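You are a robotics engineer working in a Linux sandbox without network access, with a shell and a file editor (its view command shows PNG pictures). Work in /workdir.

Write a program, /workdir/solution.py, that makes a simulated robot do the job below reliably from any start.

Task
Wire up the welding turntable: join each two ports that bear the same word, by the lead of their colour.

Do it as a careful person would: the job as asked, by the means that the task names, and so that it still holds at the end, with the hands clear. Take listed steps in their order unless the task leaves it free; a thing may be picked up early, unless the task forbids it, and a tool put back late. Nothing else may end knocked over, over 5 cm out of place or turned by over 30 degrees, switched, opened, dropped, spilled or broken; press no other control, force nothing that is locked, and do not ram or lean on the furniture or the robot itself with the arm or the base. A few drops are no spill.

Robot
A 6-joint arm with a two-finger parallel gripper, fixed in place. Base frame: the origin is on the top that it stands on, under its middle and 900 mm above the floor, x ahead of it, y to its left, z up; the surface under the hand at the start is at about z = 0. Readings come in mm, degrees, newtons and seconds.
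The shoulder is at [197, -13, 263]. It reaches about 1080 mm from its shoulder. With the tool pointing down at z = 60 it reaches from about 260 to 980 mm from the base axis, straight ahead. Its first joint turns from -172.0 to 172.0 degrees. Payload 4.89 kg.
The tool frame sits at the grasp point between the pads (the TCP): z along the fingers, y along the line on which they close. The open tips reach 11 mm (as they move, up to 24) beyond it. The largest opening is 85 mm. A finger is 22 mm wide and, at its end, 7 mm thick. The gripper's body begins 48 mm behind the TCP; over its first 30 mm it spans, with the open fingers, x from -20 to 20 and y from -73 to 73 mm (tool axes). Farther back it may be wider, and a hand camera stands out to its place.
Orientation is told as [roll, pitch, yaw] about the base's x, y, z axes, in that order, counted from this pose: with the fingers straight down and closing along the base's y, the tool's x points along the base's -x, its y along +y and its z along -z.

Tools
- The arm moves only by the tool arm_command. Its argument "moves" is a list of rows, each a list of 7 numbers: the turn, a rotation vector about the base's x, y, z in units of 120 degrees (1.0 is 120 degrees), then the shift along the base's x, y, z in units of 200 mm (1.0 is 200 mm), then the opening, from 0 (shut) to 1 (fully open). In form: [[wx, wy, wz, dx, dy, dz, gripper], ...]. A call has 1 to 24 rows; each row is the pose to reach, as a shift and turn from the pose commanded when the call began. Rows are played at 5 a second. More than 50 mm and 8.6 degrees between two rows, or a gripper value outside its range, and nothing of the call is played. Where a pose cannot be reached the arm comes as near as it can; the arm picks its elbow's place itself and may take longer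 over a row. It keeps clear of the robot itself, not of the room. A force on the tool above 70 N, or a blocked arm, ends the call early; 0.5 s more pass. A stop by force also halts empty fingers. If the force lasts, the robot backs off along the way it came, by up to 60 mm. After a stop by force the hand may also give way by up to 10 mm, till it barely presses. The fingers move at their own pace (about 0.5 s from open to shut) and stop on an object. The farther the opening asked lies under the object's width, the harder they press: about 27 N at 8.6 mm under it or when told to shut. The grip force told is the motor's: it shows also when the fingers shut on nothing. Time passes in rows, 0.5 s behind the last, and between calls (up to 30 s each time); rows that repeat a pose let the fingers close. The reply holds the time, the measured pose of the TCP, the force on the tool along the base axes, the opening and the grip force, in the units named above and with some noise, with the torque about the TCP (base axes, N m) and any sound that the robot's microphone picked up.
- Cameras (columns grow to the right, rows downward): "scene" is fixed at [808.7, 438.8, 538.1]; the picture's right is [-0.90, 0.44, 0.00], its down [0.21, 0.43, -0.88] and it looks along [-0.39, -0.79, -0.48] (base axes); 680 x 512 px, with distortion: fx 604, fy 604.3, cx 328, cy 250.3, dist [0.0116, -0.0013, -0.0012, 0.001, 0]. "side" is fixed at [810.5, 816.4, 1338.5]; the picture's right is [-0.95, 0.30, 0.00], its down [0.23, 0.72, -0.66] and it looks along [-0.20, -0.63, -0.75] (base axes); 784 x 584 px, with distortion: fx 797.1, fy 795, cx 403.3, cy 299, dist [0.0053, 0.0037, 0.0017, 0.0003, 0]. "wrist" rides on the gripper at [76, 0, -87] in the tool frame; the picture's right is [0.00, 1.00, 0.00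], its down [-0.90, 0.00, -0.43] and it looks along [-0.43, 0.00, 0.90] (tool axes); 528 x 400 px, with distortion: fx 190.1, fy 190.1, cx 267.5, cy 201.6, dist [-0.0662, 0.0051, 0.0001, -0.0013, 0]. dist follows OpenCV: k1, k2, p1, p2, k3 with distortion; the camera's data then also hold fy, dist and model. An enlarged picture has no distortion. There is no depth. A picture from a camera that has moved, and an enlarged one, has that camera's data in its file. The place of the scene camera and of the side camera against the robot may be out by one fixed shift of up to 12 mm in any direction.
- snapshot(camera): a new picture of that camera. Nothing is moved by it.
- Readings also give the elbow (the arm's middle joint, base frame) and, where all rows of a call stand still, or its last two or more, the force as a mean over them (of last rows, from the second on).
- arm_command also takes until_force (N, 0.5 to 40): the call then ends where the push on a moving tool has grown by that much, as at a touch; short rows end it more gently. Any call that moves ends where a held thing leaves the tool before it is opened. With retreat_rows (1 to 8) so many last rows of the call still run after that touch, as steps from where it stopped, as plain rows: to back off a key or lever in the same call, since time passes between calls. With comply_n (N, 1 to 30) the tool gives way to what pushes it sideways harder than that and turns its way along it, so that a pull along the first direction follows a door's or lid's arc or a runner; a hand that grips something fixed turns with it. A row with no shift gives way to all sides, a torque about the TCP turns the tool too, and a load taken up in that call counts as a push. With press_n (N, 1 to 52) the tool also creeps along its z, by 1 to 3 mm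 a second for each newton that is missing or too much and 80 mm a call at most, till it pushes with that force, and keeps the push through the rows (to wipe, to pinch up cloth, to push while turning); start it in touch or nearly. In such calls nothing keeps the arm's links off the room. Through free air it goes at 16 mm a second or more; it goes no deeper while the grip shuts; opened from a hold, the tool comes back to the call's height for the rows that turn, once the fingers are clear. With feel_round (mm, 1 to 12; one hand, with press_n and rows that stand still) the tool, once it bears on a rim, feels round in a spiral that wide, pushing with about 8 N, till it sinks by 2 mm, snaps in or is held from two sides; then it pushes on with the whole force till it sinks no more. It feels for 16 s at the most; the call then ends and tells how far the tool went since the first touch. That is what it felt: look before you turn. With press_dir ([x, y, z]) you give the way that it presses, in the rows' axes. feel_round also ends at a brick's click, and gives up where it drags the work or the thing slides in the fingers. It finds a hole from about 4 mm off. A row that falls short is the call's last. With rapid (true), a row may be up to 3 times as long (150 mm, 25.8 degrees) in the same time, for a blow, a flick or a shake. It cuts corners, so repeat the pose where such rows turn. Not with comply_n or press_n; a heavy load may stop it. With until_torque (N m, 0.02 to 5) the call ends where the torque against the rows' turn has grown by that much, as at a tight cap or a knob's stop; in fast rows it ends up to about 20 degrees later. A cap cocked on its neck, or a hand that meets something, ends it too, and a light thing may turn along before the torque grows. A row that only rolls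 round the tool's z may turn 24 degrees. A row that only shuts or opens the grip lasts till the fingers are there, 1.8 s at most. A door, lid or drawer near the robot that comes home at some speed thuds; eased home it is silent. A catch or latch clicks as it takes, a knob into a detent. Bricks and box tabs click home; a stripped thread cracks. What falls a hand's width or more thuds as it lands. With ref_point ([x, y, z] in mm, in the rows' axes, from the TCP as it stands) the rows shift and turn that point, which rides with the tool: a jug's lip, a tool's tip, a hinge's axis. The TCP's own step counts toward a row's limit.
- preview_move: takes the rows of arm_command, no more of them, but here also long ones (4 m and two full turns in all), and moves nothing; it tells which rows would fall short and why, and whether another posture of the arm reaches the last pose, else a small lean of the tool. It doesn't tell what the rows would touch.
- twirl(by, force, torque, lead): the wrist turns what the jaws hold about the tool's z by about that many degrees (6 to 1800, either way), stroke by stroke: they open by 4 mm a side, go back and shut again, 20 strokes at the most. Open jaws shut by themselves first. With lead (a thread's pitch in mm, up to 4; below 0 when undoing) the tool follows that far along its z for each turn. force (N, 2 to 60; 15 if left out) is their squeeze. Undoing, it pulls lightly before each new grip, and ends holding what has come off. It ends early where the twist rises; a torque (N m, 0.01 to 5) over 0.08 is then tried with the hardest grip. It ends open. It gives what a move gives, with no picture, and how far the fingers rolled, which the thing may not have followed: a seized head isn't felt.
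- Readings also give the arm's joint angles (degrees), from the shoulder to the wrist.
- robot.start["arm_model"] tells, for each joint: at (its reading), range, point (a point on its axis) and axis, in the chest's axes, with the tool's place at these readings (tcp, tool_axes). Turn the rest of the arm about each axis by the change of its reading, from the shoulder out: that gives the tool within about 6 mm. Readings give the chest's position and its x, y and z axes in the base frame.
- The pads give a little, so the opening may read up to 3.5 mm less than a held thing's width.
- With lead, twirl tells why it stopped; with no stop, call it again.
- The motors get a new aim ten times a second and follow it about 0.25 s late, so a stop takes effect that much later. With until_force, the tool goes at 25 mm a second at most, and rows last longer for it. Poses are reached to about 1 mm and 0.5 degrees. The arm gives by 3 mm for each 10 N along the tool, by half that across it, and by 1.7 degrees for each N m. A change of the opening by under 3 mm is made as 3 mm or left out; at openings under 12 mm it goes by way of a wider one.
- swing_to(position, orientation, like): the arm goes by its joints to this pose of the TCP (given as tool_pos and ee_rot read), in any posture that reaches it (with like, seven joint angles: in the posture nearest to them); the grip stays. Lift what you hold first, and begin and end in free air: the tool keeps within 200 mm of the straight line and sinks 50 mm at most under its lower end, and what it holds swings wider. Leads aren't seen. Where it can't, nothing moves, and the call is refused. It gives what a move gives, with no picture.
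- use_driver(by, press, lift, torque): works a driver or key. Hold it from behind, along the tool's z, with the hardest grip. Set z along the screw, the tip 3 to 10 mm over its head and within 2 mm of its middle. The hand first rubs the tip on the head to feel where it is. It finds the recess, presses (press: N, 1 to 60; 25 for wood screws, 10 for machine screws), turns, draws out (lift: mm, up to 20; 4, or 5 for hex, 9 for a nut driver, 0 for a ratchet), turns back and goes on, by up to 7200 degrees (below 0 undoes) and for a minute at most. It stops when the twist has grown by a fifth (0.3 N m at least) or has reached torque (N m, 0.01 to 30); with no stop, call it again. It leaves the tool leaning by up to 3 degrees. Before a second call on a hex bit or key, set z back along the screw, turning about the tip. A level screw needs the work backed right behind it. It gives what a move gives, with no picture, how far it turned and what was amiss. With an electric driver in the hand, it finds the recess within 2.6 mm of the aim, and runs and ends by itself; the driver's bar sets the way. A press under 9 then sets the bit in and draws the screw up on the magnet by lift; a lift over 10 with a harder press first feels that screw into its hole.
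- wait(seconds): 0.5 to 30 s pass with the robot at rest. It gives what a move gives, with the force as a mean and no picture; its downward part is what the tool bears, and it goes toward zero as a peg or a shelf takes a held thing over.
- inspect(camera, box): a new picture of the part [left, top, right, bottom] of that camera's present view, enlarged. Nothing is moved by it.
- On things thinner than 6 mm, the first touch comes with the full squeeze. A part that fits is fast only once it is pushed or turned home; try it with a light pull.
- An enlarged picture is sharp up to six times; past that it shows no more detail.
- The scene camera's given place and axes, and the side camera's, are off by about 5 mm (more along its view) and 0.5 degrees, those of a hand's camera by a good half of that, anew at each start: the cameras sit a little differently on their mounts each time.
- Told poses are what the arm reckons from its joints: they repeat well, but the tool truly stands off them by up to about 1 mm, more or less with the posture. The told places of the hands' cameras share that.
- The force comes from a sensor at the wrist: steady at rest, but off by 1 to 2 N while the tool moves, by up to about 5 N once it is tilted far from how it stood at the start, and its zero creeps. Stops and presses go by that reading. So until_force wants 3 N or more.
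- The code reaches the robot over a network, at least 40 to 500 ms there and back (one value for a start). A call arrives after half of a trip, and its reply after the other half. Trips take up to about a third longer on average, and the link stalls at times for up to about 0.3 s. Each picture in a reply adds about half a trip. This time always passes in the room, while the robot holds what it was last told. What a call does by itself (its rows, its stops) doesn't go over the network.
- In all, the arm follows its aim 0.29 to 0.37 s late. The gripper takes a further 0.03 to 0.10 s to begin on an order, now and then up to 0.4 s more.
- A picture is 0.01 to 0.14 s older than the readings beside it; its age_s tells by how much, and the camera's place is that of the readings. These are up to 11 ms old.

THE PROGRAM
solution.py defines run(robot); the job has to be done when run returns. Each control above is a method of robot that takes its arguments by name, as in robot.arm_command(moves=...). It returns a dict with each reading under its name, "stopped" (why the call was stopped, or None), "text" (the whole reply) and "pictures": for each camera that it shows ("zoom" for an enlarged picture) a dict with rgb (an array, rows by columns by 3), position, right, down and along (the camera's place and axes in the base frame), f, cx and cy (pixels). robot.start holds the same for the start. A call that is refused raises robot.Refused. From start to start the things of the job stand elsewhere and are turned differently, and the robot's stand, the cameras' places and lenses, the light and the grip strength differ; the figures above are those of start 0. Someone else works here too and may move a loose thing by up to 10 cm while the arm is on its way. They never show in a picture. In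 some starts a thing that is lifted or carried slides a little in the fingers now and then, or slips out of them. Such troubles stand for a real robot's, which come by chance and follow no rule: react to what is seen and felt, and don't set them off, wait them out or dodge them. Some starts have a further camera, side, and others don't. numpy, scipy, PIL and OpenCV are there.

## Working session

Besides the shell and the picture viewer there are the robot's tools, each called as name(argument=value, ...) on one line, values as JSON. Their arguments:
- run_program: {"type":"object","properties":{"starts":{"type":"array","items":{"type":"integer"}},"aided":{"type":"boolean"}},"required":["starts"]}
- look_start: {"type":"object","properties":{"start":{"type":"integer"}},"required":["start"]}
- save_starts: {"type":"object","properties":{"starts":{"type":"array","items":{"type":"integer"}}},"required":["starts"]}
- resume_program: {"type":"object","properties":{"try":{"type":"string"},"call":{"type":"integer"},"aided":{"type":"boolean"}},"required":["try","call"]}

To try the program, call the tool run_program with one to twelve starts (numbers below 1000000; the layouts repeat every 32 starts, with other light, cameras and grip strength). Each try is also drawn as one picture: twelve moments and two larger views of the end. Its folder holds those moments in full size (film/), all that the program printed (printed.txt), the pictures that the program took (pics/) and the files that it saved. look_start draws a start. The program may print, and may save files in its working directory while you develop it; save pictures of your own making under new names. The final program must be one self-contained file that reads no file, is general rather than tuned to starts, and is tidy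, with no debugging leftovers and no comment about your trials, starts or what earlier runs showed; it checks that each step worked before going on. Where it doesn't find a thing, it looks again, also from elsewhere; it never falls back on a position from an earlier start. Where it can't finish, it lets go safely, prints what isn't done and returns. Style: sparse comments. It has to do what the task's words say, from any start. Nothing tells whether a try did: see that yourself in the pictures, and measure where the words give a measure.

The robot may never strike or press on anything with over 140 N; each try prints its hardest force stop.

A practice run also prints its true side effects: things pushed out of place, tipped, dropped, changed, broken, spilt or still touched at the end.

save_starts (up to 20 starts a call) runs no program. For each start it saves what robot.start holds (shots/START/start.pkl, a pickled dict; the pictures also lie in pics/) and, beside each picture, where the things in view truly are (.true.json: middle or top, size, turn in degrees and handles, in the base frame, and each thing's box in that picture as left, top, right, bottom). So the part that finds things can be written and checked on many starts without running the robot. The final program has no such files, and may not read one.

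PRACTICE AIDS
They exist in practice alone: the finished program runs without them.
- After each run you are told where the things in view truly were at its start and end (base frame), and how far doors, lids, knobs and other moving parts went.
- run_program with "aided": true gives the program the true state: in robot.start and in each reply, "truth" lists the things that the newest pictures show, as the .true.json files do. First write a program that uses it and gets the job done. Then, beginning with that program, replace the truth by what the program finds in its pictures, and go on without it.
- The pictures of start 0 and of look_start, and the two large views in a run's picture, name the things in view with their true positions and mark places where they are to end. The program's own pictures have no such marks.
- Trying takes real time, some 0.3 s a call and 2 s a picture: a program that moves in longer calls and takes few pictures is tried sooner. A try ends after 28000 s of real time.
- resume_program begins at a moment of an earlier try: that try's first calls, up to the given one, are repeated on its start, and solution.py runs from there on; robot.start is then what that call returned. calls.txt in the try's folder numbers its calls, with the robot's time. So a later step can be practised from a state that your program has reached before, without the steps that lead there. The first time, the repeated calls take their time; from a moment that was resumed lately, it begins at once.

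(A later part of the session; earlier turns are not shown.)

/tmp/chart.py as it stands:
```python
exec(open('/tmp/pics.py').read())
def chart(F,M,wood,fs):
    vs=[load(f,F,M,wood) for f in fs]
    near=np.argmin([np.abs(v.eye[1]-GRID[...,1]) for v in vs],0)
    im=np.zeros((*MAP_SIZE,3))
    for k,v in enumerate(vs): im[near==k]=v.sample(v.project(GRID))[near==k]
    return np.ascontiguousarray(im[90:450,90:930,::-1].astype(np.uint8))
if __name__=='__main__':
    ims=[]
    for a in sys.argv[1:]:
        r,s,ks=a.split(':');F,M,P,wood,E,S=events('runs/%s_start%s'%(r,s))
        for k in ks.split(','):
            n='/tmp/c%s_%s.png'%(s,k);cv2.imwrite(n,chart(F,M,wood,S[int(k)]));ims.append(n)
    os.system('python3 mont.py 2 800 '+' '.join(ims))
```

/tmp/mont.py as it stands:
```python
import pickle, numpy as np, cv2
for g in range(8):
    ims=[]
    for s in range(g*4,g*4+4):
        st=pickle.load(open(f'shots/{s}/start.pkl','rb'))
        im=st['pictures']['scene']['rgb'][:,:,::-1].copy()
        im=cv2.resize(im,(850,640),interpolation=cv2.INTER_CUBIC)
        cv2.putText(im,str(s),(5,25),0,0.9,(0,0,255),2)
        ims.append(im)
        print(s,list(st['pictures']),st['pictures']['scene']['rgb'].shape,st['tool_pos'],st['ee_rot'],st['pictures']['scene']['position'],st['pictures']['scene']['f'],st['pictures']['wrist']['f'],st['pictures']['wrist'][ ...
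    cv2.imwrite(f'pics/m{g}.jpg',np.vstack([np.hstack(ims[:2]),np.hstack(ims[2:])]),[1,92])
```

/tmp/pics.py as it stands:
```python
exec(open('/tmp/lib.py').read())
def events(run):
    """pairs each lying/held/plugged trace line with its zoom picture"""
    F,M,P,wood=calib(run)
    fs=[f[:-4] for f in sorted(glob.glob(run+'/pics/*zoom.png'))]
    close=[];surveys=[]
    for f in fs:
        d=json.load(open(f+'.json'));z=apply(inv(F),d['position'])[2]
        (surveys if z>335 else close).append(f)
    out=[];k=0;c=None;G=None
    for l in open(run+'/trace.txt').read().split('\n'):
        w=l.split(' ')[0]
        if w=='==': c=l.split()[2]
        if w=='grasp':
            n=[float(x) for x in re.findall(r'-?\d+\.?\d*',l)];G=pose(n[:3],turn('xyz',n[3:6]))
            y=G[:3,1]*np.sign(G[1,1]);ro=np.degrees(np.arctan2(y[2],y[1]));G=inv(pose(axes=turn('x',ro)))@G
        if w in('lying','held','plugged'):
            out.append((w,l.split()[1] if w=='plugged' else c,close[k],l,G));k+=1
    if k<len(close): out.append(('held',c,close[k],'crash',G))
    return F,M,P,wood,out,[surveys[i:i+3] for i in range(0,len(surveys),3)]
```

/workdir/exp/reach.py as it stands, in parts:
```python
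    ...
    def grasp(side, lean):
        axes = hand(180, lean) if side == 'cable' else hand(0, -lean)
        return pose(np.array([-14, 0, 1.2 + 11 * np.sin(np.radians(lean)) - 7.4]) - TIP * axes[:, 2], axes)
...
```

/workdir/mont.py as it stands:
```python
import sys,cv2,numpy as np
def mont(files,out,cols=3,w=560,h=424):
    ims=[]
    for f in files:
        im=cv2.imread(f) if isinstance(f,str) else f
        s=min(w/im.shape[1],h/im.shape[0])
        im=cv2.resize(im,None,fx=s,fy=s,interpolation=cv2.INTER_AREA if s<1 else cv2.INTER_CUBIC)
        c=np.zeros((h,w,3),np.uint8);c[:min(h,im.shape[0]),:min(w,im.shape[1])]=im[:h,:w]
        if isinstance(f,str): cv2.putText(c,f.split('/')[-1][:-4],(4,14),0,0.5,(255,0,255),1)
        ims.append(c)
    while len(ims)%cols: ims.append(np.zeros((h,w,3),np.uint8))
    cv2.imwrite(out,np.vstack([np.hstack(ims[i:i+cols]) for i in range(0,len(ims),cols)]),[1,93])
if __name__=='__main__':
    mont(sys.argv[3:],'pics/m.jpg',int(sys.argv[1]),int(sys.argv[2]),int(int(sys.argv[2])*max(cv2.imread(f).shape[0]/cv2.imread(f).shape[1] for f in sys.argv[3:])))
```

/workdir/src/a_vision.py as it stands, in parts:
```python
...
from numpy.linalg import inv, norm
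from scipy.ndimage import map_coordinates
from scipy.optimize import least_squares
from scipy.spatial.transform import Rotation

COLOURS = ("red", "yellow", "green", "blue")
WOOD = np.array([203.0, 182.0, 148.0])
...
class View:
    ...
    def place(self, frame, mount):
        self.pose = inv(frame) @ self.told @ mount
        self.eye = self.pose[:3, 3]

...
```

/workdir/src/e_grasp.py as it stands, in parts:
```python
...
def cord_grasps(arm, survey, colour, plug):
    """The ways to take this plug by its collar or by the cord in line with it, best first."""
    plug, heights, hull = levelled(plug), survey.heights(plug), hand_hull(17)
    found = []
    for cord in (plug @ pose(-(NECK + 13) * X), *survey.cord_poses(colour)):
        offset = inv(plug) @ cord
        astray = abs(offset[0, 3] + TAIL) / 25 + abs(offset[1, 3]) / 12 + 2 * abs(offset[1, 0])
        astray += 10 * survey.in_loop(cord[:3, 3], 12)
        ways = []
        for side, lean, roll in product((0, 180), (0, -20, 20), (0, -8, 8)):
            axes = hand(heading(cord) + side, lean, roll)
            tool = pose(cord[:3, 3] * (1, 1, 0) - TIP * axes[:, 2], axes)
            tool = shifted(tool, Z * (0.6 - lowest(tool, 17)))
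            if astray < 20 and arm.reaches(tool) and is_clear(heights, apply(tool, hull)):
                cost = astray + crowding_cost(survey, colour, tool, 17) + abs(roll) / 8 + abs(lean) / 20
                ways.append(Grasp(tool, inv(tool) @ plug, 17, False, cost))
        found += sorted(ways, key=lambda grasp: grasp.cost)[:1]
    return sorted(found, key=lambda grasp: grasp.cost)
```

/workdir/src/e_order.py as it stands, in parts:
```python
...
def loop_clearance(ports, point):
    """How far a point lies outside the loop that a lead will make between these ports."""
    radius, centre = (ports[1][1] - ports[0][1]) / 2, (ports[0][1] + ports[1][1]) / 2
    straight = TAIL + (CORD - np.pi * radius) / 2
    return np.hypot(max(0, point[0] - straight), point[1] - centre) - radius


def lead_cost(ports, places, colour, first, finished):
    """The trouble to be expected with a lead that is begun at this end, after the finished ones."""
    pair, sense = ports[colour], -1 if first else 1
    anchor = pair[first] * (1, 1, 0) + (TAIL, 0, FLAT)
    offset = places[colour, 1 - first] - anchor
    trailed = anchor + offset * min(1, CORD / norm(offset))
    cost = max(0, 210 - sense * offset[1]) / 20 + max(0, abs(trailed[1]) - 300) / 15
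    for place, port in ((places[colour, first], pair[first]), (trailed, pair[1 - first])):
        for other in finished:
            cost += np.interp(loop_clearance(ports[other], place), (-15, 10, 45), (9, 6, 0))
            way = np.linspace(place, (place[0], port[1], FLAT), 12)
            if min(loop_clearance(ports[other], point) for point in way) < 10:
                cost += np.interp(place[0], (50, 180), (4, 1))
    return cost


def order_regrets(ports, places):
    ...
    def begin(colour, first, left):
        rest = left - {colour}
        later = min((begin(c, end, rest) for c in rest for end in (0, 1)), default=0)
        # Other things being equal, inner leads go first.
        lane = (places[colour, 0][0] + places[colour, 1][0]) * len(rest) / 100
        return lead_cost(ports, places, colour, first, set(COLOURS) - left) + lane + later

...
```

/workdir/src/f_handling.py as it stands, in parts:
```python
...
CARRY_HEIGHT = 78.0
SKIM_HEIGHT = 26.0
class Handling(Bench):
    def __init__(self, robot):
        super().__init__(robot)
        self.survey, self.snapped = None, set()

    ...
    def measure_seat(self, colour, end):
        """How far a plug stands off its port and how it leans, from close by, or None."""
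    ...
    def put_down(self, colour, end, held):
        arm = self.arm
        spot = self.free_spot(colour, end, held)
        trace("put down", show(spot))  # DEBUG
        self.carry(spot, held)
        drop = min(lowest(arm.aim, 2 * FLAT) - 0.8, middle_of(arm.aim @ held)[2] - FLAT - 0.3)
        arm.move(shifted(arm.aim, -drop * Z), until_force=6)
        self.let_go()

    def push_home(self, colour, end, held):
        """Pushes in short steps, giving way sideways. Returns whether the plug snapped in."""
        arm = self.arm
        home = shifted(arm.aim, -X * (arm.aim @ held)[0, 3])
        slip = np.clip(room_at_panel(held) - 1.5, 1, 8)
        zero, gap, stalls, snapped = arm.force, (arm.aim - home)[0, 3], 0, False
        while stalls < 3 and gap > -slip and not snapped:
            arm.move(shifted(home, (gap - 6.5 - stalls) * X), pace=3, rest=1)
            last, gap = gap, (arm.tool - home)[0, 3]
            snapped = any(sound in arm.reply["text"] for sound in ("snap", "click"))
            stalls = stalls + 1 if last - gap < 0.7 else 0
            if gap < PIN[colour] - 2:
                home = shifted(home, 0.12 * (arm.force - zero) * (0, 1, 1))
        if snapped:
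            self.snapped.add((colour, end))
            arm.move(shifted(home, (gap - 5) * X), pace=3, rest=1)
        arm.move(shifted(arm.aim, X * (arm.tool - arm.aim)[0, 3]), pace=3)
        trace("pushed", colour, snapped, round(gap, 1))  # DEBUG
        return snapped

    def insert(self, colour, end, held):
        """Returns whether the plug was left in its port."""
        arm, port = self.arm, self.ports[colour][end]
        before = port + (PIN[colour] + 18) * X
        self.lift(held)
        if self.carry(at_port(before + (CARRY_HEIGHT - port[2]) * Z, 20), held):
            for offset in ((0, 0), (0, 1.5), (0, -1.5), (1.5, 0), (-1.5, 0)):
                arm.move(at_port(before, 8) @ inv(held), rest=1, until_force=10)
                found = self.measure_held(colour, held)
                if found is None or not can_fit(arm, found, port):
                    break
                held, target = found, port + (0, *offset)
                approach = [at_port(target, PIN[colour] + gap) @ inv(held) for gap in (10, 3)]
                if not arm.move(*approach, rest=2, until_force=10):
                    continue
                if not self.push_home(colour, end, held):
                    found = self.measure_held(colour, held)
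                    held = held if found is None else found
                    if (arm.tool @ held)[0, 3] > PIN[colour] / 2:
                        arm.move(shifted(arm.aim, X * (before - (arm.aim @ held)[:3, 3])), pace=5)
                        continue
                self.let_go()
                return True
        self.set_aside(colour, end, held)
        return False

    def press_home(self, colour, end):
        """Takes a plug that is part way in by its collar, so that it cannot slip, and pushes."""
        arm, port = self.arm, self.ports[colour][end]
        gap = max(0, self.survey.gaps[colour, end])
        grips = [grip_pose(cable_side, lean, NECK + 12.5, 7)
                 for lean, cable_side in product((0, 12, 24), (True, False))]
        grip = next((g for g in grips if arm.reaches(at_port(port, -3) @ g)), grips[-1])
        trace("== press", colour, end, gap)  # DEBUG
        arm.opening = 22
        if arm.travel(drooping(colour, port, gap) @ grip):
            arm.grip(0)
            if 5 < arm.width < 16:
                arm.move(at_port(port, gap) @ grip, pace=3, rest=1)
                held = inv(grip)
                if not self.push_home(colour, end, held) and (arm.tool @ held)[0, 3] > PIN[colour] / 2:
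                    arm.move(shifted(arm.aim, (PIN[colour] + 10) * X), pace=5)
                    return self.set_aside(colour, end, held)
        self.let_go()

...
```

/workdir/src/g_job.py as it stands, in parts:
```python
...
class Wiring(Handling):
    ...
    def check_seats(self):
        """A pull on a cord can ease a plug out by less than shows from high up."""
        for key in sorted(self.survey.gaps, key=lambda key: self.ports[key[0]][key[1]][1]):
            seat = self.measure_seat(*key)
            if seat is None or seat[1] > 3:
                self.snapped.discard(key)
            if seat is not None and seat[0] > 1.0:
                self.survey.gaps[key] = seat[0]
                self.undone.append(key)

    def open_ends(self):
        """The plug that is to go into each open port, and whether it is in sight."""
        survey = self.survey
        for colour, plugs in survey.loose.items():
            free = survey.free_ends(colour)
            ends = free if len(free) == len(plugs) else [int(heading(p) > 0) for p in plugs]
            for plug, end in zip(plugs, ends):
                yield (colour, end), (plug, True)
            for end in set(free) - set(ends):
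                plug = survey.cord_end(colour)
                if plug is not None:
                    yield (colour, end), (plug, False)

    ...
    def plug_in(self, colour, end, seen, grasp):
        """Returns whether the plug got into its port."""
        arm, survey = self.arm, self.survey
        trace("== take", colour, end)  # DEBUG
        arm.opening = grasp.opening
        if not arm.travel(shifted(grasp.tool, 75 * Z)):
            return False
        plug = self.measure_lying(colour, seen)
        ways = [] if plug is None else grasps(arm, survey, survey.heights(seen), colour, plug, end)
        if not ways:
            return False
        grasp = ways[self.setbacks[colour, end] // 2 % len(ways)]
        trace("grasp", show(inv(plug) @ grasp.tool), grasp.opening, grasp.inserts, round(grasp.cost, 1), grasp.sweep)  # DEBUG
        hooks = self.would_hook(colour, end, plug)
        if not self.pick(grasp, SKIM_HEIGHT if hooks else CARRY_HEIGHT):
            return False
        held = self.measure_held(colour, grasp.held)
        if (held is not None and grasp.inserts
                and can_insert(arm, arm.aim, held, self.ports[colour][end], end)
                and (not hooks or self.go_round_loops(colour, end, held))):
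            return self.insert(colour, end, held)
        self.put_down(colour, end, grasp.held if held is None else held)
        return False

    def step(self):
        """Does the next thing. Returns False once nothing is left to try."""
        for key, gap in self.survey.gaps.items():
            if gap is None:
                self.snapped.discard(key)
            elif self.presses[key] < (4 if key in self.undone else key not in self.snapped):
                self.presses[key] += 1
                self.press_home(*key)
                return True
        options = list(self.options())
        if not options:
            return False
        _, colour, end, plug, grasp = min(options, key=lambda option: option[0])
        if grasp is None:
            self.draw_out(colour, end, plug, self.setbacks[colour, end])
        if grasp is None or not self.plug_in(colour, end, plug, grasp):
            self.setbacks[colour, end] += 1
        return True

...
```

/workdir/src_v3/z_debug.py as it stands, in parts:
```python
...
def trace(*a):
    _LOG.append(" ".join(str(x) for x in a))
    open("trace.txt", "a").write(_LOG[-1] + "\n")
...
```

run_program(starts=[9,14,16,23,6,30])

```text
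start 9: the program ran to its end; ended at 804 s after 341 calls; force stops 0; side effects: none; picture: runs/015_start9/film.png
truly, at the start (base frame, mm): red lead middle [575.0, -147.0, 3.0]; red plug middle [701.0, -273.0, 7.0], turned -135.0 degrees; red plug middle [448.0, -20.0, 7.0], turned -135.0 degrees; yellow lead middle [470.0, -199.0, 3.0]; yellow plug middle [593.0, -342.0, 7.0], turned -139.0 degrees; yellow plug middle [347.0, -55.0, 7.0], turned -139.0 degrees; blue lead middle [566.0, -47.0, 3.0]; blue plug middle [695.0, -186.0, 7.0], turned -137.0 degrees; blue plug middle [437.0, 91.0, 7.0], turned -137.0 degrees; green lead middle [519.0, -284.0, 3.0]; green plug middle [658.0, -411.0, 7.0], turned -132.0 degrees; green plug middle [379.0, -157.0, 7.0], turned -132.0 degrees; vice screw bar middle [385.0, 272.0, 46.0], turned to -0.0 degrees (shut 0.0, open 200.0); vice jaw middle [332.0, 219.0, 70.0], slid to 0.0 (shut 0.0, open 80.0)
truly, at the end (base frame, mm): red lead middle [632.0, -301.0, 29.0]; red plug middle [629.0, -426.0, 40.0], turned 135.0 degrees; red plug middle [516.0, -313.0, 40.0], turned -45.0 degrees; yellow lead middle [586.0, -250.0, 26.0]; yellow plug middle [560.0, -371.0, 40.0], turned 135.0 degrees; yellow plug middle [475.0, -286.0, 40.0], turned -45.0 degrees; blue lead middle [449.0, -110.0, 27.0]; blue plug middle [407.0, -218.0, 40.0], turned 135.0 degrees; blue plug middle [349.0, -160.0, 40.0], turned -44.0 degrees; green lead middle [431.0, -113.0, 27.0]; green plug middle [441.0, -252.0, 40.0], turned 136.0 degrees; green plug middle [292.0, -104.0, 40.0], turned 133.0 degrees; vice jaw middle [332.0, 219.0, 70.0], slid to 0.0 (shut 0.0, open 80.0); vice screw bar middle [385.0, 272.0, 46.0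], turned to -0.0 degrees (shut 0.0, open 200.0); right workbench drawer middle [371.0, -83.0, -122.0], slid to 0.0 (shut 0.0, open 415.0)
truly, parts that move: vice screw bar turns from 0 (shut) to 200 (open) degrees: -0 at the start, -0 to -0 on the way, -0 at the end; vice jaw slides from 0 (shut) to 80 (open) mm: 0 at the start, 0 to 0 on the way, 0 at the end; right workbench drawer slides from 0 (shut) to 415 (open) mm: 0 at the start, 0 to 0 on the way, 0 at the end
setbacks {('green', 0): 1, ('green', 1): 1} presses 0 gaps -1.25 0.0

start 14: the program ran to its end; ended at 673 s after 323 calls; force stops 0; side effects: none; picture: runs/015_start14/film.png
truly, at the start (base frame, mm): red lead middle [480.0, 311.0, 3.0]; red plug middle [658.0, 310.0, 7.0], turned -90.0 degrees; red plug middle [301.0, 311.0, 7.0], turned -90.0 degrees; yellow lead middle [445.0, 180.0, 3.0]; yellow plug middle [633.0, 163.0, 7.0], turned -95.0 degrees; yellow plug middle [257.0, 198.0, 7.0], turned -95.0 degrees; blue lead middle [493.0, 358.0, 3.0]; blue plug middle [682.0, 358.0, 7.0], turned -90.0 degrees; blue plug middle [304.0, 357.0, 7.0], turned -90.0 degrees; green lead middle [590.0, 241.0, 3.0]; green plug middle [779.0, 236.0, 7.0], turned -91.0 degrees; green plug middle [402.0, 245.0, 7.0], turned -91.0 degrees; vice jaw middle [80.0, 390.0, 70.0], slid to 0.0 (shut 0.0, open 80.0); vice screw bar middle [80.0, 465.0, 46.0], turned to -0.0 degrees (shut 0.0, open 200.0)
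truly, at the end (base frame, mm): red lead middle [660.0, 234.0, 29.0]; red plug middle [746.0, 144.0, 40.0], turned 179.0 degrees; red plug middle [586.0, 144.0, 40.0], turned 1.0 degrees; yellow lead middle [592.0, 238.0, 25.0]; yellow plug middle [659.0, 134.0, 40.0], turned 180.0 degrees; yellow plug middle [538.0, 134.0, 40.0], turned 1.0 degrees; blue lead middle [396.0, 240.0, 28.0]; blue plug middle [442.0, 134.0, 40.0], turned 179.0 degrees; blue plug middle [360.0, 134.0, 40.0], turned 1.0 degrees; green lead middle [381.0, 225.0, 28.0]; green plug middle [490.0, 134.0, 40.0], turned -180.0 degrees; green plug middle [280.0, 134.0, 40.0], turned 0.0 degrees; vice jaw middle [80.0, 390.0, 70.0], slid to 0.0 (shut 0.0, open 80.0); vice screw bar middle [80.0, 465.0, 46.0], turned to -0.0 degrees (shut 0.0, open 200.0); right workbench drawer middle [321.0, 205.0, -122.0], slid to 0.0 (shut 0.0, open 415.0)
truly, parts that move: vice jaw slides from 0 (shut) to 80 (open) mm: 0 at the start, 0 to 0 on the way, 0 at the end; vice screw bar turns from 0 (shut) to 200 (open) degrees: -0 at the start, -0 to -0 on the way, -0 at the end; right workbench drawer slides from 0 (shut) to 415 (open) mm: 0 at the start, 0 to 0 on the way, 0 at the end; left workbench drawer slides from 0 (shut) to 415 (open) mm: 0 at the start, 0 to 0 on the way, 0 at the end
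setbacks {('yellow', 1): 1} presses 0 gaps -1.75 -0.25

start 16: the program ran to its end; ended at 799 s after 387 calls; force stops 0; side effects: none; picture: runs/015_start16/film.png
truly, at the start (base frame, mm): red lead middle [533.0, 276.0, 5.0]; red plug middle [711.0, 291.0, 7.0], turned -89.0 degrees; red plug middle [360.0, 236.0, 8.0], turned -76.0 degrees; yellow lead middle [557.0, 221.0, 3.0]; yellow plug middle [746.0, 221.0, 7.0], turned -90.0 degrees; yellow plug middle [368.0, 221.0, 7.0], turned -88.0 degrees; blue lead middle [462.0, 354.0, 3.0]; blue plug middle [651.0, 338.0, 7.0], turned -95.0 degrees; blue plug middle [274.0, 370.0, 7.0], turned -95.0 degrees; green lead middle [391.0, 281.0, 3.0]; green plug middle [575.0, 241.0, 7.0], turned -102.0 degrees; green plug middle [206.0, 320.0, 7.0], turned -102.0 degrees; vice screw bar middle [30.0, 465.0, 46.0], turned to -0.0 degrees (shut 0.0, open 200.0); vice jaw middle [30.0, 390.0, 70.0], slid to 0.0 (shut 0.0, open 80.0)
truly, at the end (base frame, mm): red lead middle [610.0, 234.0, 28.0]; red plug middle [696.0, 144.0, 40.0], turned -179.0 degrees; red plug middle [536.0, 144.0, 40.0], turned 0.0 degrees; yellow lead middle [541.0, 238.0, 25.0]; yellow plug middle [609.0, 134.0, 40.0], turned -179.0 degrees; yellow plug middle [488.0, 134.0, 40.0], turned 0.0 degrees; blue lead middle [346.0, 240.0, 27.0]; blue plug middle [392.0, 134.0, 40.0], turned 180.0 degrees; blue plug middle [310.0, 134.0, 40.0], turned 1.0 degrees; green lead middle [331.0, 225.0, 27.0]; green plug middle [440.0, 134.0, 40.0], turned -180.0 degrees; green plug middle [230.0, 134.0, 40.0], turned 1.0 degrees; vice jaw middle [30.0, 390.0, 70.0], slid to 0.0 (shut 0.0, open 80.0); vice screw bar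 middle [30.0, 465.0, 46.0], turned to -0.0 degrees (shut 0.0, open 200.0); right workbench drawer middle [271.0, 205.0, -122.0], slid to 0.0 (shut 0.0, open 415.0)
truly, parts that move: vice screw bar turns from 0 (shut) to 200 (open) degrees: -0 at the start, -0 to -0 on the way, -0 at the end; vice jaw slides from 0 (shut) to 80 (open) mm: 0 at the start, 0 to 0 on the way, 0 at the end; right workbench drawer slides from 0 (shut) to 415 (open) mm: 0 at the start, 0 to 0 on the way, 0 at the end; left workbench drawer slides from 0 (shut) to 415 (open) mm: 0 at the start, 0 to 0 on the way, 0 at the end
setbacks {('red', 1): 1, ('yellow', 1): 3, ('green', 0): 1} presses 0 gaps -1.0 0.0

start 23: the program ran to its end; ended at 1015 s after 402 calls; force stops 0; side effects: none; picture: runs/015_start23/film.png
truly, at the start (base frame, mm): red lead middle [390.0, 276.0, 3.0]; red plug middle [569.0, 276.0, 7.0], turned -90.0 degrees; red plug middle [211.0, 274.0, 7.0], turned -90.0 degrees; yellow lead middle [514.0, 189.0, 3.0]; yellow plug middle [703.0, 188.0, 7.0], turned -90.0 degrees; yellow plug middle [325.0, 191.0, 7.0], turned -90.0 degrees; blue lead middle [495.0, 353.0, 3.0]; blue plug middle [684.0, 360.0, 7.0], turned -88.0 degrees; blue plug middle [306.0, 345.0, 7.0], turned -88.0 degrees; green lead middle [533.0, 291.0, 3.0]; green plug middle [721.0, 315.0, 7.0], turned -83.0 degrees; green plug middle [346.0, 266.0, 8.0], turned -84.0 degrees; vice screw bar middle [80.0, 465.0, 46.0], turned to -0.0 degrees (shut 0.0, open 200.0); vice jaw middle [80.0, 390.0, 70.0], slid to 0.0 (shut 0.0, open 80.0)
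truly, at the end (base frame, mm): red lead middle [640.0, 223.0, 34.0]; red plug middle [746.0, 144.0, 40.0], turned -179.0 degrees; red plug middle [585.0, 145.0, 40.0], turned 1.0 degrees; yellow lead middle [589.0, 226.0, 17.0]; yellow plug middle [659.0, 134.0, 40.0], turned -179.0 degrees; yellow plug middle [538.0, 134.0, 40.0], turned 0.0 degrees; blue lead middle [394.0, 241.0, 33.0]; blue plug middle [442.0, 134.0, 40.0], turned 180.0 degrees; blue plug middle [360.0, 134.0, 40.0], turned 0.0 degrees; green lead middle [380.0, 211.0, 37.0]; green plug middle [490.0, 134.0, 40.0], turned 179.0 degrees; green plug middle [280.0, 134.0, 40.0], turned 1.0 degrees; vice jaw middle [80.0, 390.0, 70.0], slid to 0.0 (shut 0.0, open 80.0); vice screw bar middle [80.0, 465.0, 46.0], turned to -0.0 degrees (shut 0.0, open 200.0); right workbench drawer middle [321.0, 205.0, -122.0], slid to 0.0 (shut 0.0, open 415.0)
truly, parts that move: vice screw bar turns from 0 (shut) to 200 (open) degrees: -0 at the start, -0 to -0 on the way, -0 at the end; vice jaw slides from 0 (shut) to 80 (open) mm: 0 at the start, 0 to 0 on the way, 0 at the end; right workbench drawer slides from 0 (shut) to 415 (open) mm: 0 at the start, 0 to 0 on the way, 0 at the end; left workbench drawer slides from 0 (shut) to 415 (open) mm: 0 at the start, 0 to 0 on the way, 0 at the end
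setbacks {('red', 0): 1, ('green', 1): 4} presses 0 gaps -1.75 0.0

start 6: the program ran to its end; ended at 972 s after 443 calls; force stops 0; side effects: none; picture: runs/015_start6/film.png
truly, at the start (base frame, mm): red lead middle [454.0, -127.0, 3.0]; red plug middle [573.0, -260.0, 7.0], turned -138.0 degrees; red plug middle [335.0, 6.0, 7.0], turned -138.0 degrees; yellow lead middle [472.0, -220.0, 3.0]; yellow plug middle [614.0, -345.0, 7.0], turned -131.0 degrees; yellow plug middle [330.0, -95.0, 7.0], turned -131.0 degrees; blue lead middle [591.0, -85.0, 3.0]; blue plug middle [716.0, -227.0, 7.0], turned -139.0 degrees; blue plug middle [466.0, 56.0, 7.0], turned -139.0 degrees; green lead middle [595.0, -248.0, 3.0]; green plug middle [709.0, -399.0, 7.0], turned -143.0 degrees; green plug middle [481.0, -97.0, 7.0], turned -143.0 degrees; fresh filter middle [836.0, -436.0, 43.0], turned 135.0 degrees
truly, at the end (base frame, mm): red lead middle [619.0, -295.0, 27.0]; red plug middle [629.0, -425.0, 40.0], turned 139.0 degrees; red plug middle [516.0, -312.0, 40.0], turned -42.0 degrees; yellow lead middle [596.0, -260.0, 32.0]; yellow plug middle [560.0, -371.0, 40.0], turned 135.0 degrees; yellow plug middle [475.0, -286.0, 40.0], turned 135.0 degrees; blue lead middle [466.0, -132.0, 33.0]; blue plug middle [407.0, -218.0, 40.0], turned 136.0 degrees; blue plug middle [349.0, -160.0, 40.0], turned -45.0 degrees; green lead middle [435.0, -116.0, 30.0]; green plug middle [441.0, -252.0, 40.0], turned 136.0 degrees; green plug middle [292.0, -103.0, 40.0], turned -43.0 degrees; vice jaw middle [332.0, 219.0, 70.0], slid to 0.0 (shut 0.0, open 80.0); vice screw bar middle [385.0, 272.0, 46.0], turned to -0.0 degrees (shut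 0.0, open 200.0); right workbench drawer middle [371.0, -83.0, -122.0], slid to 0.0 (shut 0.0, open 415.0)
truly, parts that move: right workbench drawer slides from 0 (shut) to 415 (open) mm: 0 at the start, 0 to 0 on the way, 0 at the end; vice jaw slides from 0 (shut) to 80 (open) mm: 0 at the start, 0 to 0 on the way, 0 at the end; vice screw bar turns from 0 (shut) to 200 (open) degrees: -0 at the start, -0 to -0 on the way, -0 at the end; left workbench drawer slides from 0 (shut) to 415 (open) mm: 0 at the start, 0 to 0 on the way, 0 at the end
setbacks {('yellow', 0): 3, ('yellow', 1): 4} presses 1 gaps -1.5 0.25

start 30: the program ran to its end; ended at 1005 s after 416 calls; force stops 0; side effects: none; picture: runs/015_start30/film.png
truly, at the start (base frame, mm): red lead middle [347.0, 271.0, 5.0]; red plug middle [520.0, 317.0, 7.0], turned -77.0 degrees; red plug middle [172.0, 232.0, 7.0], turned -82.0 degrees; yellow lead middle [359.0, 167.0, 3.0]; yellow plug middle [548.0, 175.0, 7.0], turned -88.0 degrees; yellow plug middle [170.0, 159.0, 7.0], turned -88.0 degrees; blue lead middle [498.0, 335.0, 3.0]; blue plug middle [687.0, 319.0, 7.0], turned -94.0 degrees; blue plug middle [310.0, 348.0, 7.0], turned -94.0 degrees; green lead middle [441.0, 283.0, 3.0]; green plug middle [627.0, 275.0, 7.0], turned -86.0 degrees; green plug middle [254.0, 295.0, 7.0], turned -88.0 degrees; vice jaw middle [30.0, 390.0, 70.0], slid to 0.0 (shut 0.0, open 80.0); vice screw bar middle [30.0, 465.0, 46.0], turned to -0.0 degrees (shut 0.0, open 200.0)
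truly, at the end (base frame, mm): red lead middle [607.0, 233.0, 28.0]; red plug middle [696.0, 144.0, 40.0], turned -179.0 degrees; red plug middle [536.0, 144.0, 40.0], turned 0.0 degrees; yellow lead middle [542.0, 238.0, 25.0]; yellow plug middle [609.0, 134.0, 40.0], turned -180.0 degrees; yellow plug middle [488.0, 134.0, 40.0], turned 1.0 degrees; blue lead middle [351.0, 240.0, 25.0]; blue plug middle [392.0, 134.0, 40.0], turned -180.0 degrees; blue plug middle [310.0, 134.0, 40.0], turned 1.0 degrees; green lead middle [331.0, 224.0, 25.0]; green plug middle [440.0, 134.0, 40.0], turned -180.0 degrees; green plug middle [230.0, 134.0, 40.0], turned 0.0 degrees; vice jaw middle [30.0, 390.0, 70.0], slid to 0.0 (shut 0.0, open 80.0); vice screw bar middle [30.0, 465.0, 46.0], turned to -0.0 degrees (shut 0.0, open 200.0); right workbench drawer middle [271.0, 205.0, -122.0], slid to 0.0 (shut 0.0, open 415.0)
truly, parts that move: vice jaw slides from 0 (shut) to 80 (open) mm: 0 at the start, 0 to 0 on the way, 0 at the end; vice screw bar turns from 0 (shut) to 200 (open) degrees: -0 at the start, -0 to -0 on the way, -0 at the end; right workbench drawer slides from 0 (shut) to 415 (open) mm: 0 at the start, 0 to 0 on the way, 0 at the end; left workbench drawer slides from 0 (shut) to 415 (open) mm: 0 at the start, 0 to 0 on the way, 0 at the end
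setbacks {('yellow', 0): 1, ('blue', 1): 4} presses 0 gaps -0.75 0.75
```

```bash
cd /workdir && cat > sb.sh <<'E'
#!/bin/bash
# sb.sh run start... : compact account of each step
python3 - "$@" <<'P'
import sys,re
for s in sys.argv[2:]:
  t=open('/workdir/runs/%s_start%s/trace.txt'%(sys.argv[1],s)).read()
  out=[]
  for k,b in enumerate(t.split('\n== ')[1:]):
    L=b.split('\n');w=L[0].split();o=[]
    num=lambda l:[float(x) for x in re.findall(r'-?\d+\.?\d*',l)]
    if w[0]=='tug': n=num(L[0]);o.append('@%.0f,%.0f c%.0f'%(n[1],n[2],n[-1]))
    for l in L[1:]:
        n=num(l)
        if l.startswith('lying'): o.append('@%.0f,%.0f/%.0f'%(n[0],n[1],n[5])+(' poor%.2f'%n[6] if n[6]<.6 else ''))
        elif l.startswith('grasp'): o+=['c%.0f'%n[7]] if n[7]>=2.5 else []
        elif l.startswith('held'): o+=['held?%.2f'%n[6]] if n[6]<.6 else []
        elif l.startswith('blocked'): o.append('blk')
        elif l.startswith('round'): o.append('round%.0f'%n[3])
        elif l.startswith('put down'): o.append('put%.0f,%.0f'%(n[0],n[1]))
        elif l.startswith('pushed'): o+=[] if 'True' in l else ['nosnap']
        elif l.startswith('   t'):
            if 'thud' in l: o.append('THUD')
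            if "'heard: pop" in l or ', pop' in l: o.append('POP')
            if 'passed its limit' in l: o.append('FORCE')
            elif 'held thing l' in l: o.append('LOST')
            elif 'stopped in row' in l: o.append('stop(%.0f,%.0f,%.0f)'%tuple(n[1:4]))
    out.append('%d:%s %s'%(k,' '.join([w[0],w[1][0]+w[2]] if w[0]!='roll' else w[:1]).replace('take ',''),' '.join(o)))
  seats=[(l.split()[1][0]+l.split()[2],[float(x) for x in re.findall(r'-?\d+\.?\d*',l)]) for l in t.split('\n') if l.startswith('seat')]
  print('#',s,' | '.join(x.strip() for x in out));print('   seats',' '.join('%s:%.1f/%.0f/%.2f'%(k,-n[1],n[6],n[7]) for k,n in seats))
P
E
./sb.sh 015 9 14 16 23 6 30
```

```text
# 9 0:y1 @79,233/86 stop(78,211,97) | 1:y0 @76,-204/-155 | 2:g0 @47,-252/-87 c5 put90,-282 | 3:g0 @92,-282/-88 round208 | 4:g1 @35,106/6 poor0.44 c5 held?0.55 put90,106 | 5:g1 @46,144/178 | 6:r1 @175,196/91 | 7:r0 @180,-299/-113 | 8:b1 @246,272/88 | 9:b0 @236,-107/-71 round222
   seats r0:-0.1/-0/0.84 y0:-0.2/-0/0.84 r1:-0.3/-0/0.84 y1:0.1/0/0.84 g0:0.1/0/0.84 b0:-0.1/-0/0.84 b1:-0.1/0/0.84 g1:-0.2/-0/0.80
# 14 0:g1 @118,118/88 | 1:g0 @161,-52/-91 | 2:y1 @70,263/85 c10 put120,294 | 3:y1 @122,293/88 round170 | 4:y0 @70,-288/-126 | 5:r1 @183,227/90 | 6:r0 @216,-261/-96 | 7:b1 @229,216/90 | 8:b0 @233,-106/-72 round221
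   seats r0:-1.2/0/0.84 y0:-1.1/-0/0.83 r1:-0.8/0/0.81 y1:-0.6/0/0.84 g0:-0.5/0/0.84 b0:-0.7/-0/0.84 b1:-0.2/0/0.84 g1:-0.0/-0/0.84
# 16 0:y0 @93,-294/-90 | 1:tug y1 @106,61 c7 stop(106,61,25) blk stop(96,54,25) blk | 2:y1 @68,114/122 | 3:r0 @163,-268/-89 | 4:r1 @129,67/99 c7 put90,21 | 5:r1 @91,30/118 | 6:tug y1 @88,81 c0 put90,74 | 7:y1 @44,67/139 | 8:g1 @193,259/78 | 9:tug g0 @154,-16 c0 put165,14 | 10:g0 @146,14/-120 | 11:b1 @243,191/85 | 12:b0 @220,-117/-76 round209
   seats r0:-0.1/0/0.82 y0:-0.2/-0/0.80 r1:-0.2/-0/0.81 y1:-0.2/0/0.80 g0:-0.3/0/0.77 b0:-0.4/-0/0.83 b1:-0.1/0/0.83 g1:-0.3/-0/0.83
# 23 0:y0 @60,-192/-90 | 1:y1 @83,146/117 | 2:tug r0 @142,30 c4 put90,38 | 3:r0 @92,35/-120 | 4:r1 @170,70/82 c3 stop(180,47,26) blk round206 | 5:g0 @198,-260/-52 round201 | 6:tug g1 @82,-22 c16 stop(82,-22,27) blk stop(71,-28,27) blk | 7:tug g1 @84,-46 c15 put90,192 | 8:tug g1 @153,104 c0 put135,104 | 9:g1 @105,96/137 put105,297 | 10:g1 @117,189/138 | 11:b1 @217,217/92 | 12:b0 @232,-90/-76 round222
   seats r0:-0.4/1/0.84 y0:-0.1/-0/0.66 r1:0.7/2/0.70 y1:-0.0/-0/0.79 g0:0.3/0/0.84 b0:-0.1/-0/0.84 b1:-0.3/0/0.85 g1:-0.3/-0/0.71
# 6 0:r0 @93,-93/-93 | 1:r1 @119,67/104 c3 | 2:tug y0 @58,28 c10 | 3:y1 @39,218/94 c6 LOST put105,234 | 4:g1 @145,109/82 | 5:g0 @168,-50/-91 | 6:b1 @243,228/86 | 7:b0 @223,-111/-75 round212 | 8:roll stop(26,203,32) stop(62,203,36) | 9:tug y0 @68,-124 c11 put150,-5 stop(153,41,38) | 10:tug y1 @56,207 c12 put105,81 stop(134,23,39) | 11:press r1 nosnap | 12:tug y0 @159,-74 c8 put210,-204 | 13:y0 @172,-204/-106 round184 | 14:tug y1 @150,10 c6 put210,76 | 15:y1 @237,69/83
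   seats r0:0.3/3/0.85 y0:-0.3/-0/0.83 r1:-0.1/0/0.84 y1:-0.2/0/0.84 g0:0.0/-0/0.84 b0:-0.1/-0/0.84 b1:-0.0/-1/0.84 g1:0.2/0/0.85
# 30 0:y0 @47,-85/-88 c5 put90,-114 | 1:y0 @92,-114/-89 | 2:y1 @99,150/113 | 3:r0 @194,-66/-76 c3 | 4:r1 @144,73/96 round207 | 5:g1 @167,222/92 | 6:g0 @187,-39/-85 | 7:b0 @192,-224/-94 | 8:tug b1 @337,151 c0 | 9:tug b1 @337,151 c0 | 10:tug b1 @337,150 c0 | 11:tug b1 @248,130 c4 put210,252 | 12:b1 @252,249/81 round246
   seats r0:0.1/0/0.83 y0:0.0/-0/0.72 r1:-0.0/0/0.73 y1:-0.0/0/0.82 g0:-0.2/0/0.78 b0:-0.1/-0/0.76 b1:-0.2/0/0.83 g1:-0.2/-0/0.84
```

```bash
cd /workdir && python3 /tmp/chart.py 015:9:3,4 015:23:5,6 015:30:7,8 015:6:1,2 >/dev/null 2>&1
```

```text
(no output)
```

View /workdir/pics/m.jpg

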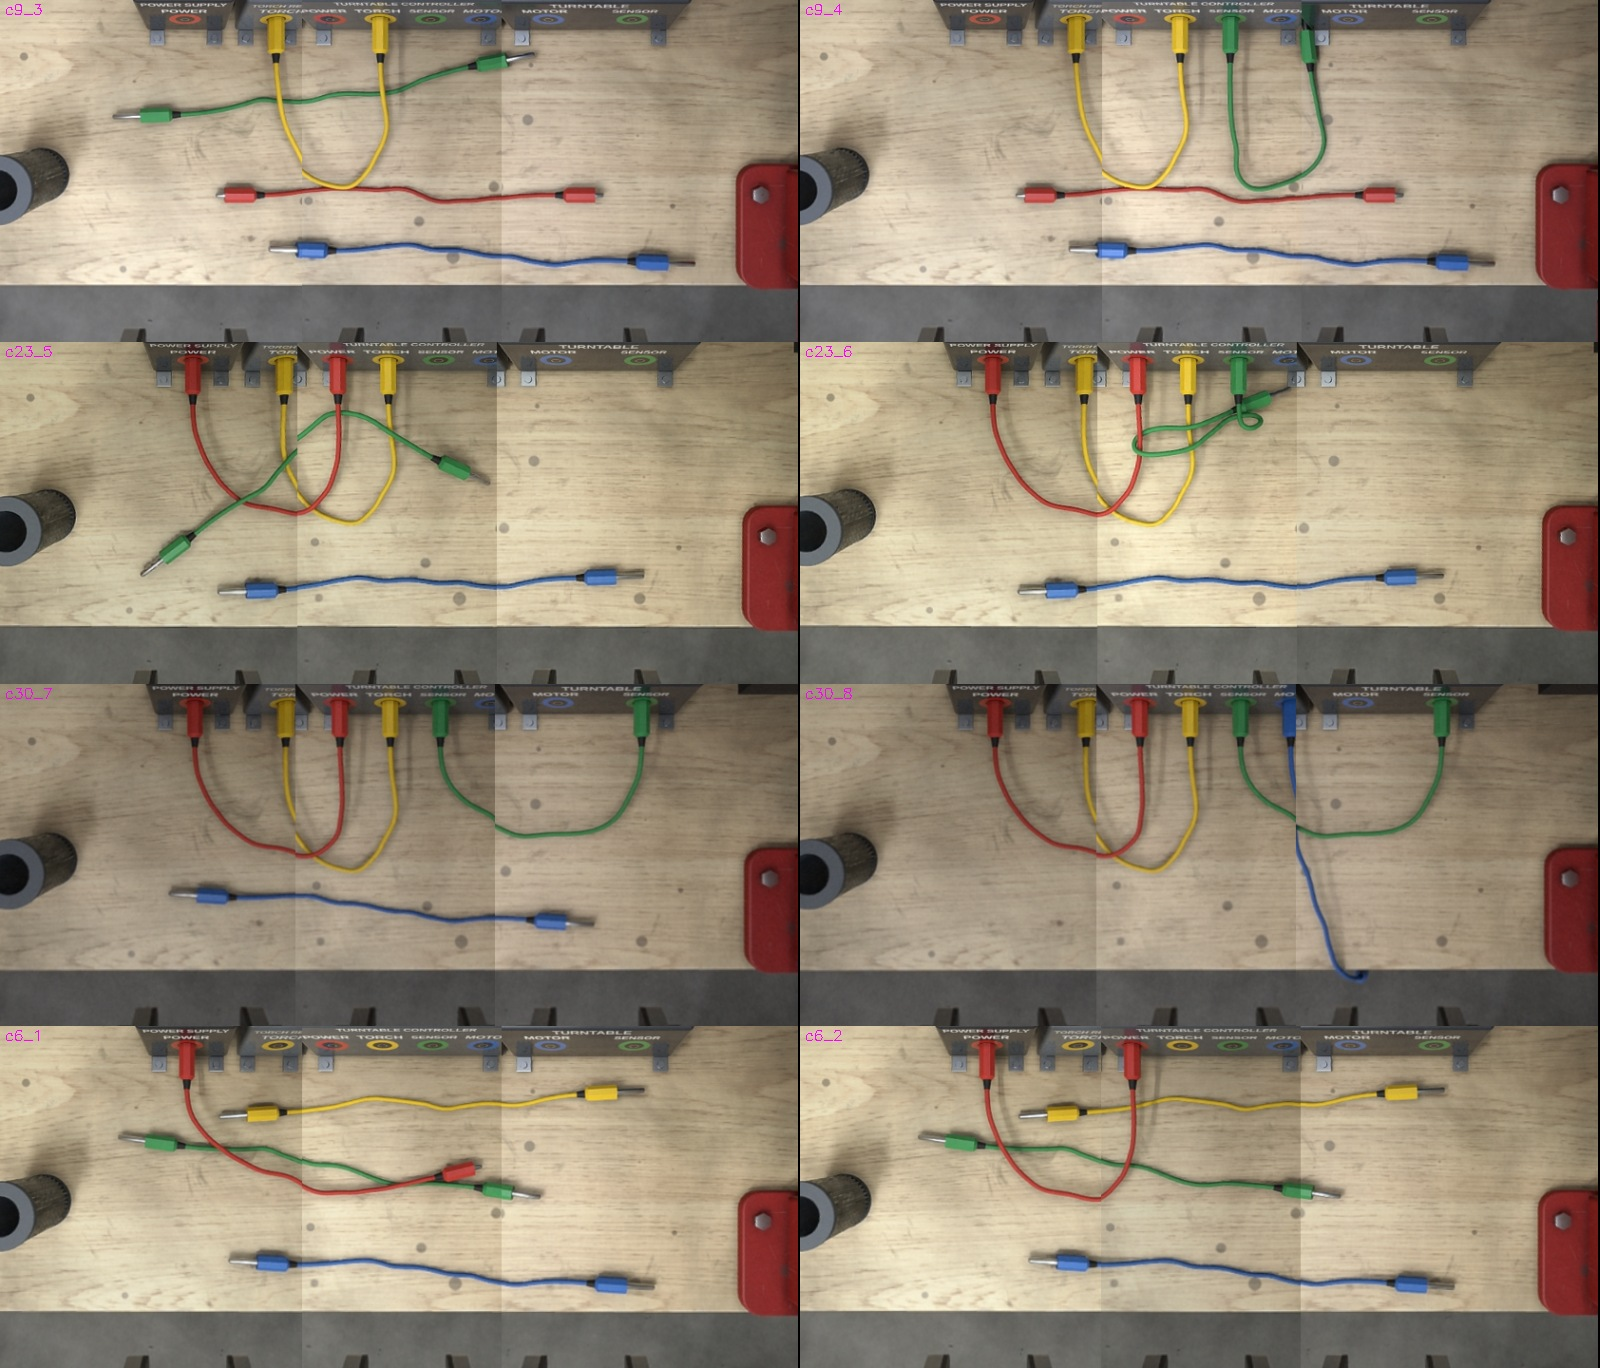

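```bash
cd /workdir && python3 - <<'E'
def sub(f,a,b):
    t=open(f).read();assert t.count(a)==1,(f,a,t.count(a));open(f,'w').write(t.replace(a,b))
f='src/e_order.py'
sub(f,'''    cost = max(0, 210 - sense * offset[1]) / 20 + max''','''    # A cord that is pushed instead of pulled throws its other plug about.
    cost = max(0, 230 - sense * offset[1]) / 5 + max''')
sub(f,'''            cost += np.interp(loop_clearance(ports[other], place), (-15, 10, 45), (9, 6, 0))
''','''            covered = np.interp(loop_clearance(ports[other], place), (-15, 10, 45), (1, 0.7, 0))
            cost += covered * np.interp(place[0], (60, 110, 170), (18, 8, 6))
''')
sub(f,"* len(rest) / 100","* len(rest) / 60")
sub('src/e_grasp.py',"        ways = []\n        for side, lean, roll","        if astray > 20 or cord[0, 3] > survey.edge - 10:\n            continue\n        ways = []\n        for side, lean, roll")
sub('src/e_grasp.py',"astray < 20 and ","")
f='src/f_handling.py'
sub(f,"self.survey, self.snapped = None, set()","self.survey, self.unsure = None, set()")
sub(f,"            self.snapped.add((colour, end))\n","")
sub(f,"    def push_home(self, colour, end, held):","    def push_home(self, colour, held):")
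sub(f,'''                if not self.push_home(colour, end, held):
''','''                if not self.push_home(colour, held):
                    self.unsure.add((colour, end))
''')
sub(f,"if not self.push_home(colour, end, held) and","if not self.push_home(colour, held) and")
f='src/g_job.py'
t=open(f).read();i=t.index('        for key in sorted(self.survey.gaps');j=t.index('    def open_ends(')
open(f,'w').write(t[:i]+'''        places = {key: self.ports[key[0]][key[1]][1] for key in self.survey.gaps}
        seats = {key: self.measure_seat(*key) for key in sorted(places, key=places.get)}
        self.unsure |= {key for key, seat in seats.items() if seat is None or seat[1] > 4}
        gaps = {key: seat[0] for key, seat in seats.items() if seat is not None}
        line = siegelslopes(list(gaps.values()), [places[key] for key in gaps]) if len(gaps) > 4 else (0, 0)
        for key, gap in gaps.items():
            gap -= np.clip(np.polyval(line, places[key]), -1.5, 1.0)
            self.survey.gaps[key] = gap
            if gap > 0.6:
                self.unsure.add(key)
            if gap > 1.2:
                self.undone.append(key)

'''+t[j:])
sub(f,'''            if gap is None:
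                self.snapped.discard(key)
            elif self.presses[key] < (4 if key in self.undone else key not in self.snapped):
                self.presses[key] += 1
''','''            allowed = 5 if key in self.undone else 2 if key in self.unsure else 0
            if gap is not None and self.presses[key] < allowed:
                self.presses[key] += 1
                self.unsure.discard(key)
''')
sub(f,"SKIM_HEIGHT if hooks else CARRY_HEIGHT","CARRY_HEIGHT if grasp.inserts and not hooks else SKIM_HEIGHT")
sub('src/a_vision.py','from scipy.ndimage import map_coordinates\n','')
sub('src/a_vision.py','from scipy.spatial.transform import Rotation\n','from scipy.spatial.transform import Rotation\nfrom scipy.stats import siegelslopes\n')
E
grep -n "map_coordinates\|snapped" src/*.py | cut -c1-120; python3 build.py; python3 /tmp/plan.py | sed 's/.*-> //' | paste -sd'|' | cut -c1-1200; python3 -c "
from scipy.stats import siegelslopes;import numpy as np
l=siegelslopes([1,2,3,4,9.],[0,1,2,3,4]);print(np.polyval(l,2.0))"
```

```text
src/f_handling.py:173:        """Pushes in short steps, giving way sideways. Returns whether the plug snapped in."""
src/f_handling.py:177:        zero, gap, stalls, snapped = arm.force, (arm.aim - home)[0, 3], 0, False
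src/f_handling.py:178:        while stalls < 3 and gap > -slip and not snapped:
src/f_handling.py:181:            snapped = any(sound in arm.reply["text"] for sound in ("snap", "click"))
src/f_handling.py:185:        if snapped:
src/f_handling.py:188:        trace("pushed", colour, snapped, round(gap, 1))  # DEBUG
src/f_handling.py:189:        return snapped
1469 lines
 y0(0) g1(12) r0(7) b1(0)| y0(0) g1(12) r0(14) b1(0)| y0(0) g1(12) r0(9) b1(14)| y0(0) g1(20) r0(5) b1(2)| g1(0) y0(18) r0(14) b1(12)| y0(0) g1(12) r0(0) b1(0)| y0(0) r0(17) g1(35) b1(1)| g1(0) y0(12) b1(2) r0(0)| g1(0) y0(16) r0(13) b1(9)| g1(0) y0(19) r0(6) b1(0)| y0(0) g1(22) r0(1) b1(0)| y0(0) g0(9) r0(2) b1(0)| y0(0) g0(10) r0(3) b1(0)| g1(0) y0(15) r0(13) b1(5)| y0(0) g1(17) r0(7) b1(1)| g1(0) y0(22) r0(6) b1(0)| y0(0) r0(3) g0(21) b1(4)| y0(0) g1(14) r0(5) b1(0)| g1(0) y0(22) r0(5) b1(3)| r0(2) y0(7) g1(23) b1(4)| y0(0) g0(12) r0(5) b1(4)| y0(0) g0(9) r0(9) b1(4)| y0(0) g0(17) r0(5) b1(0)| y0(0) r0(11) g1(11) b1(1)| g1(0) y0(22) r0(9) b1(1)| y1(2) g1(15) r0(3) b1(1)| y0(0) g1(13) r0(6) b1(3)| y0(0) r0(4) g1(16) b1(0)| y0(0) g1(22) r0(1) b1(1)| y0(0) g0(8) r0(5) b1(1)| y0(0) r0(5) g1(14) b1(12)| y0(0) g0(13) r0(6) b1(0)
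3.0
```

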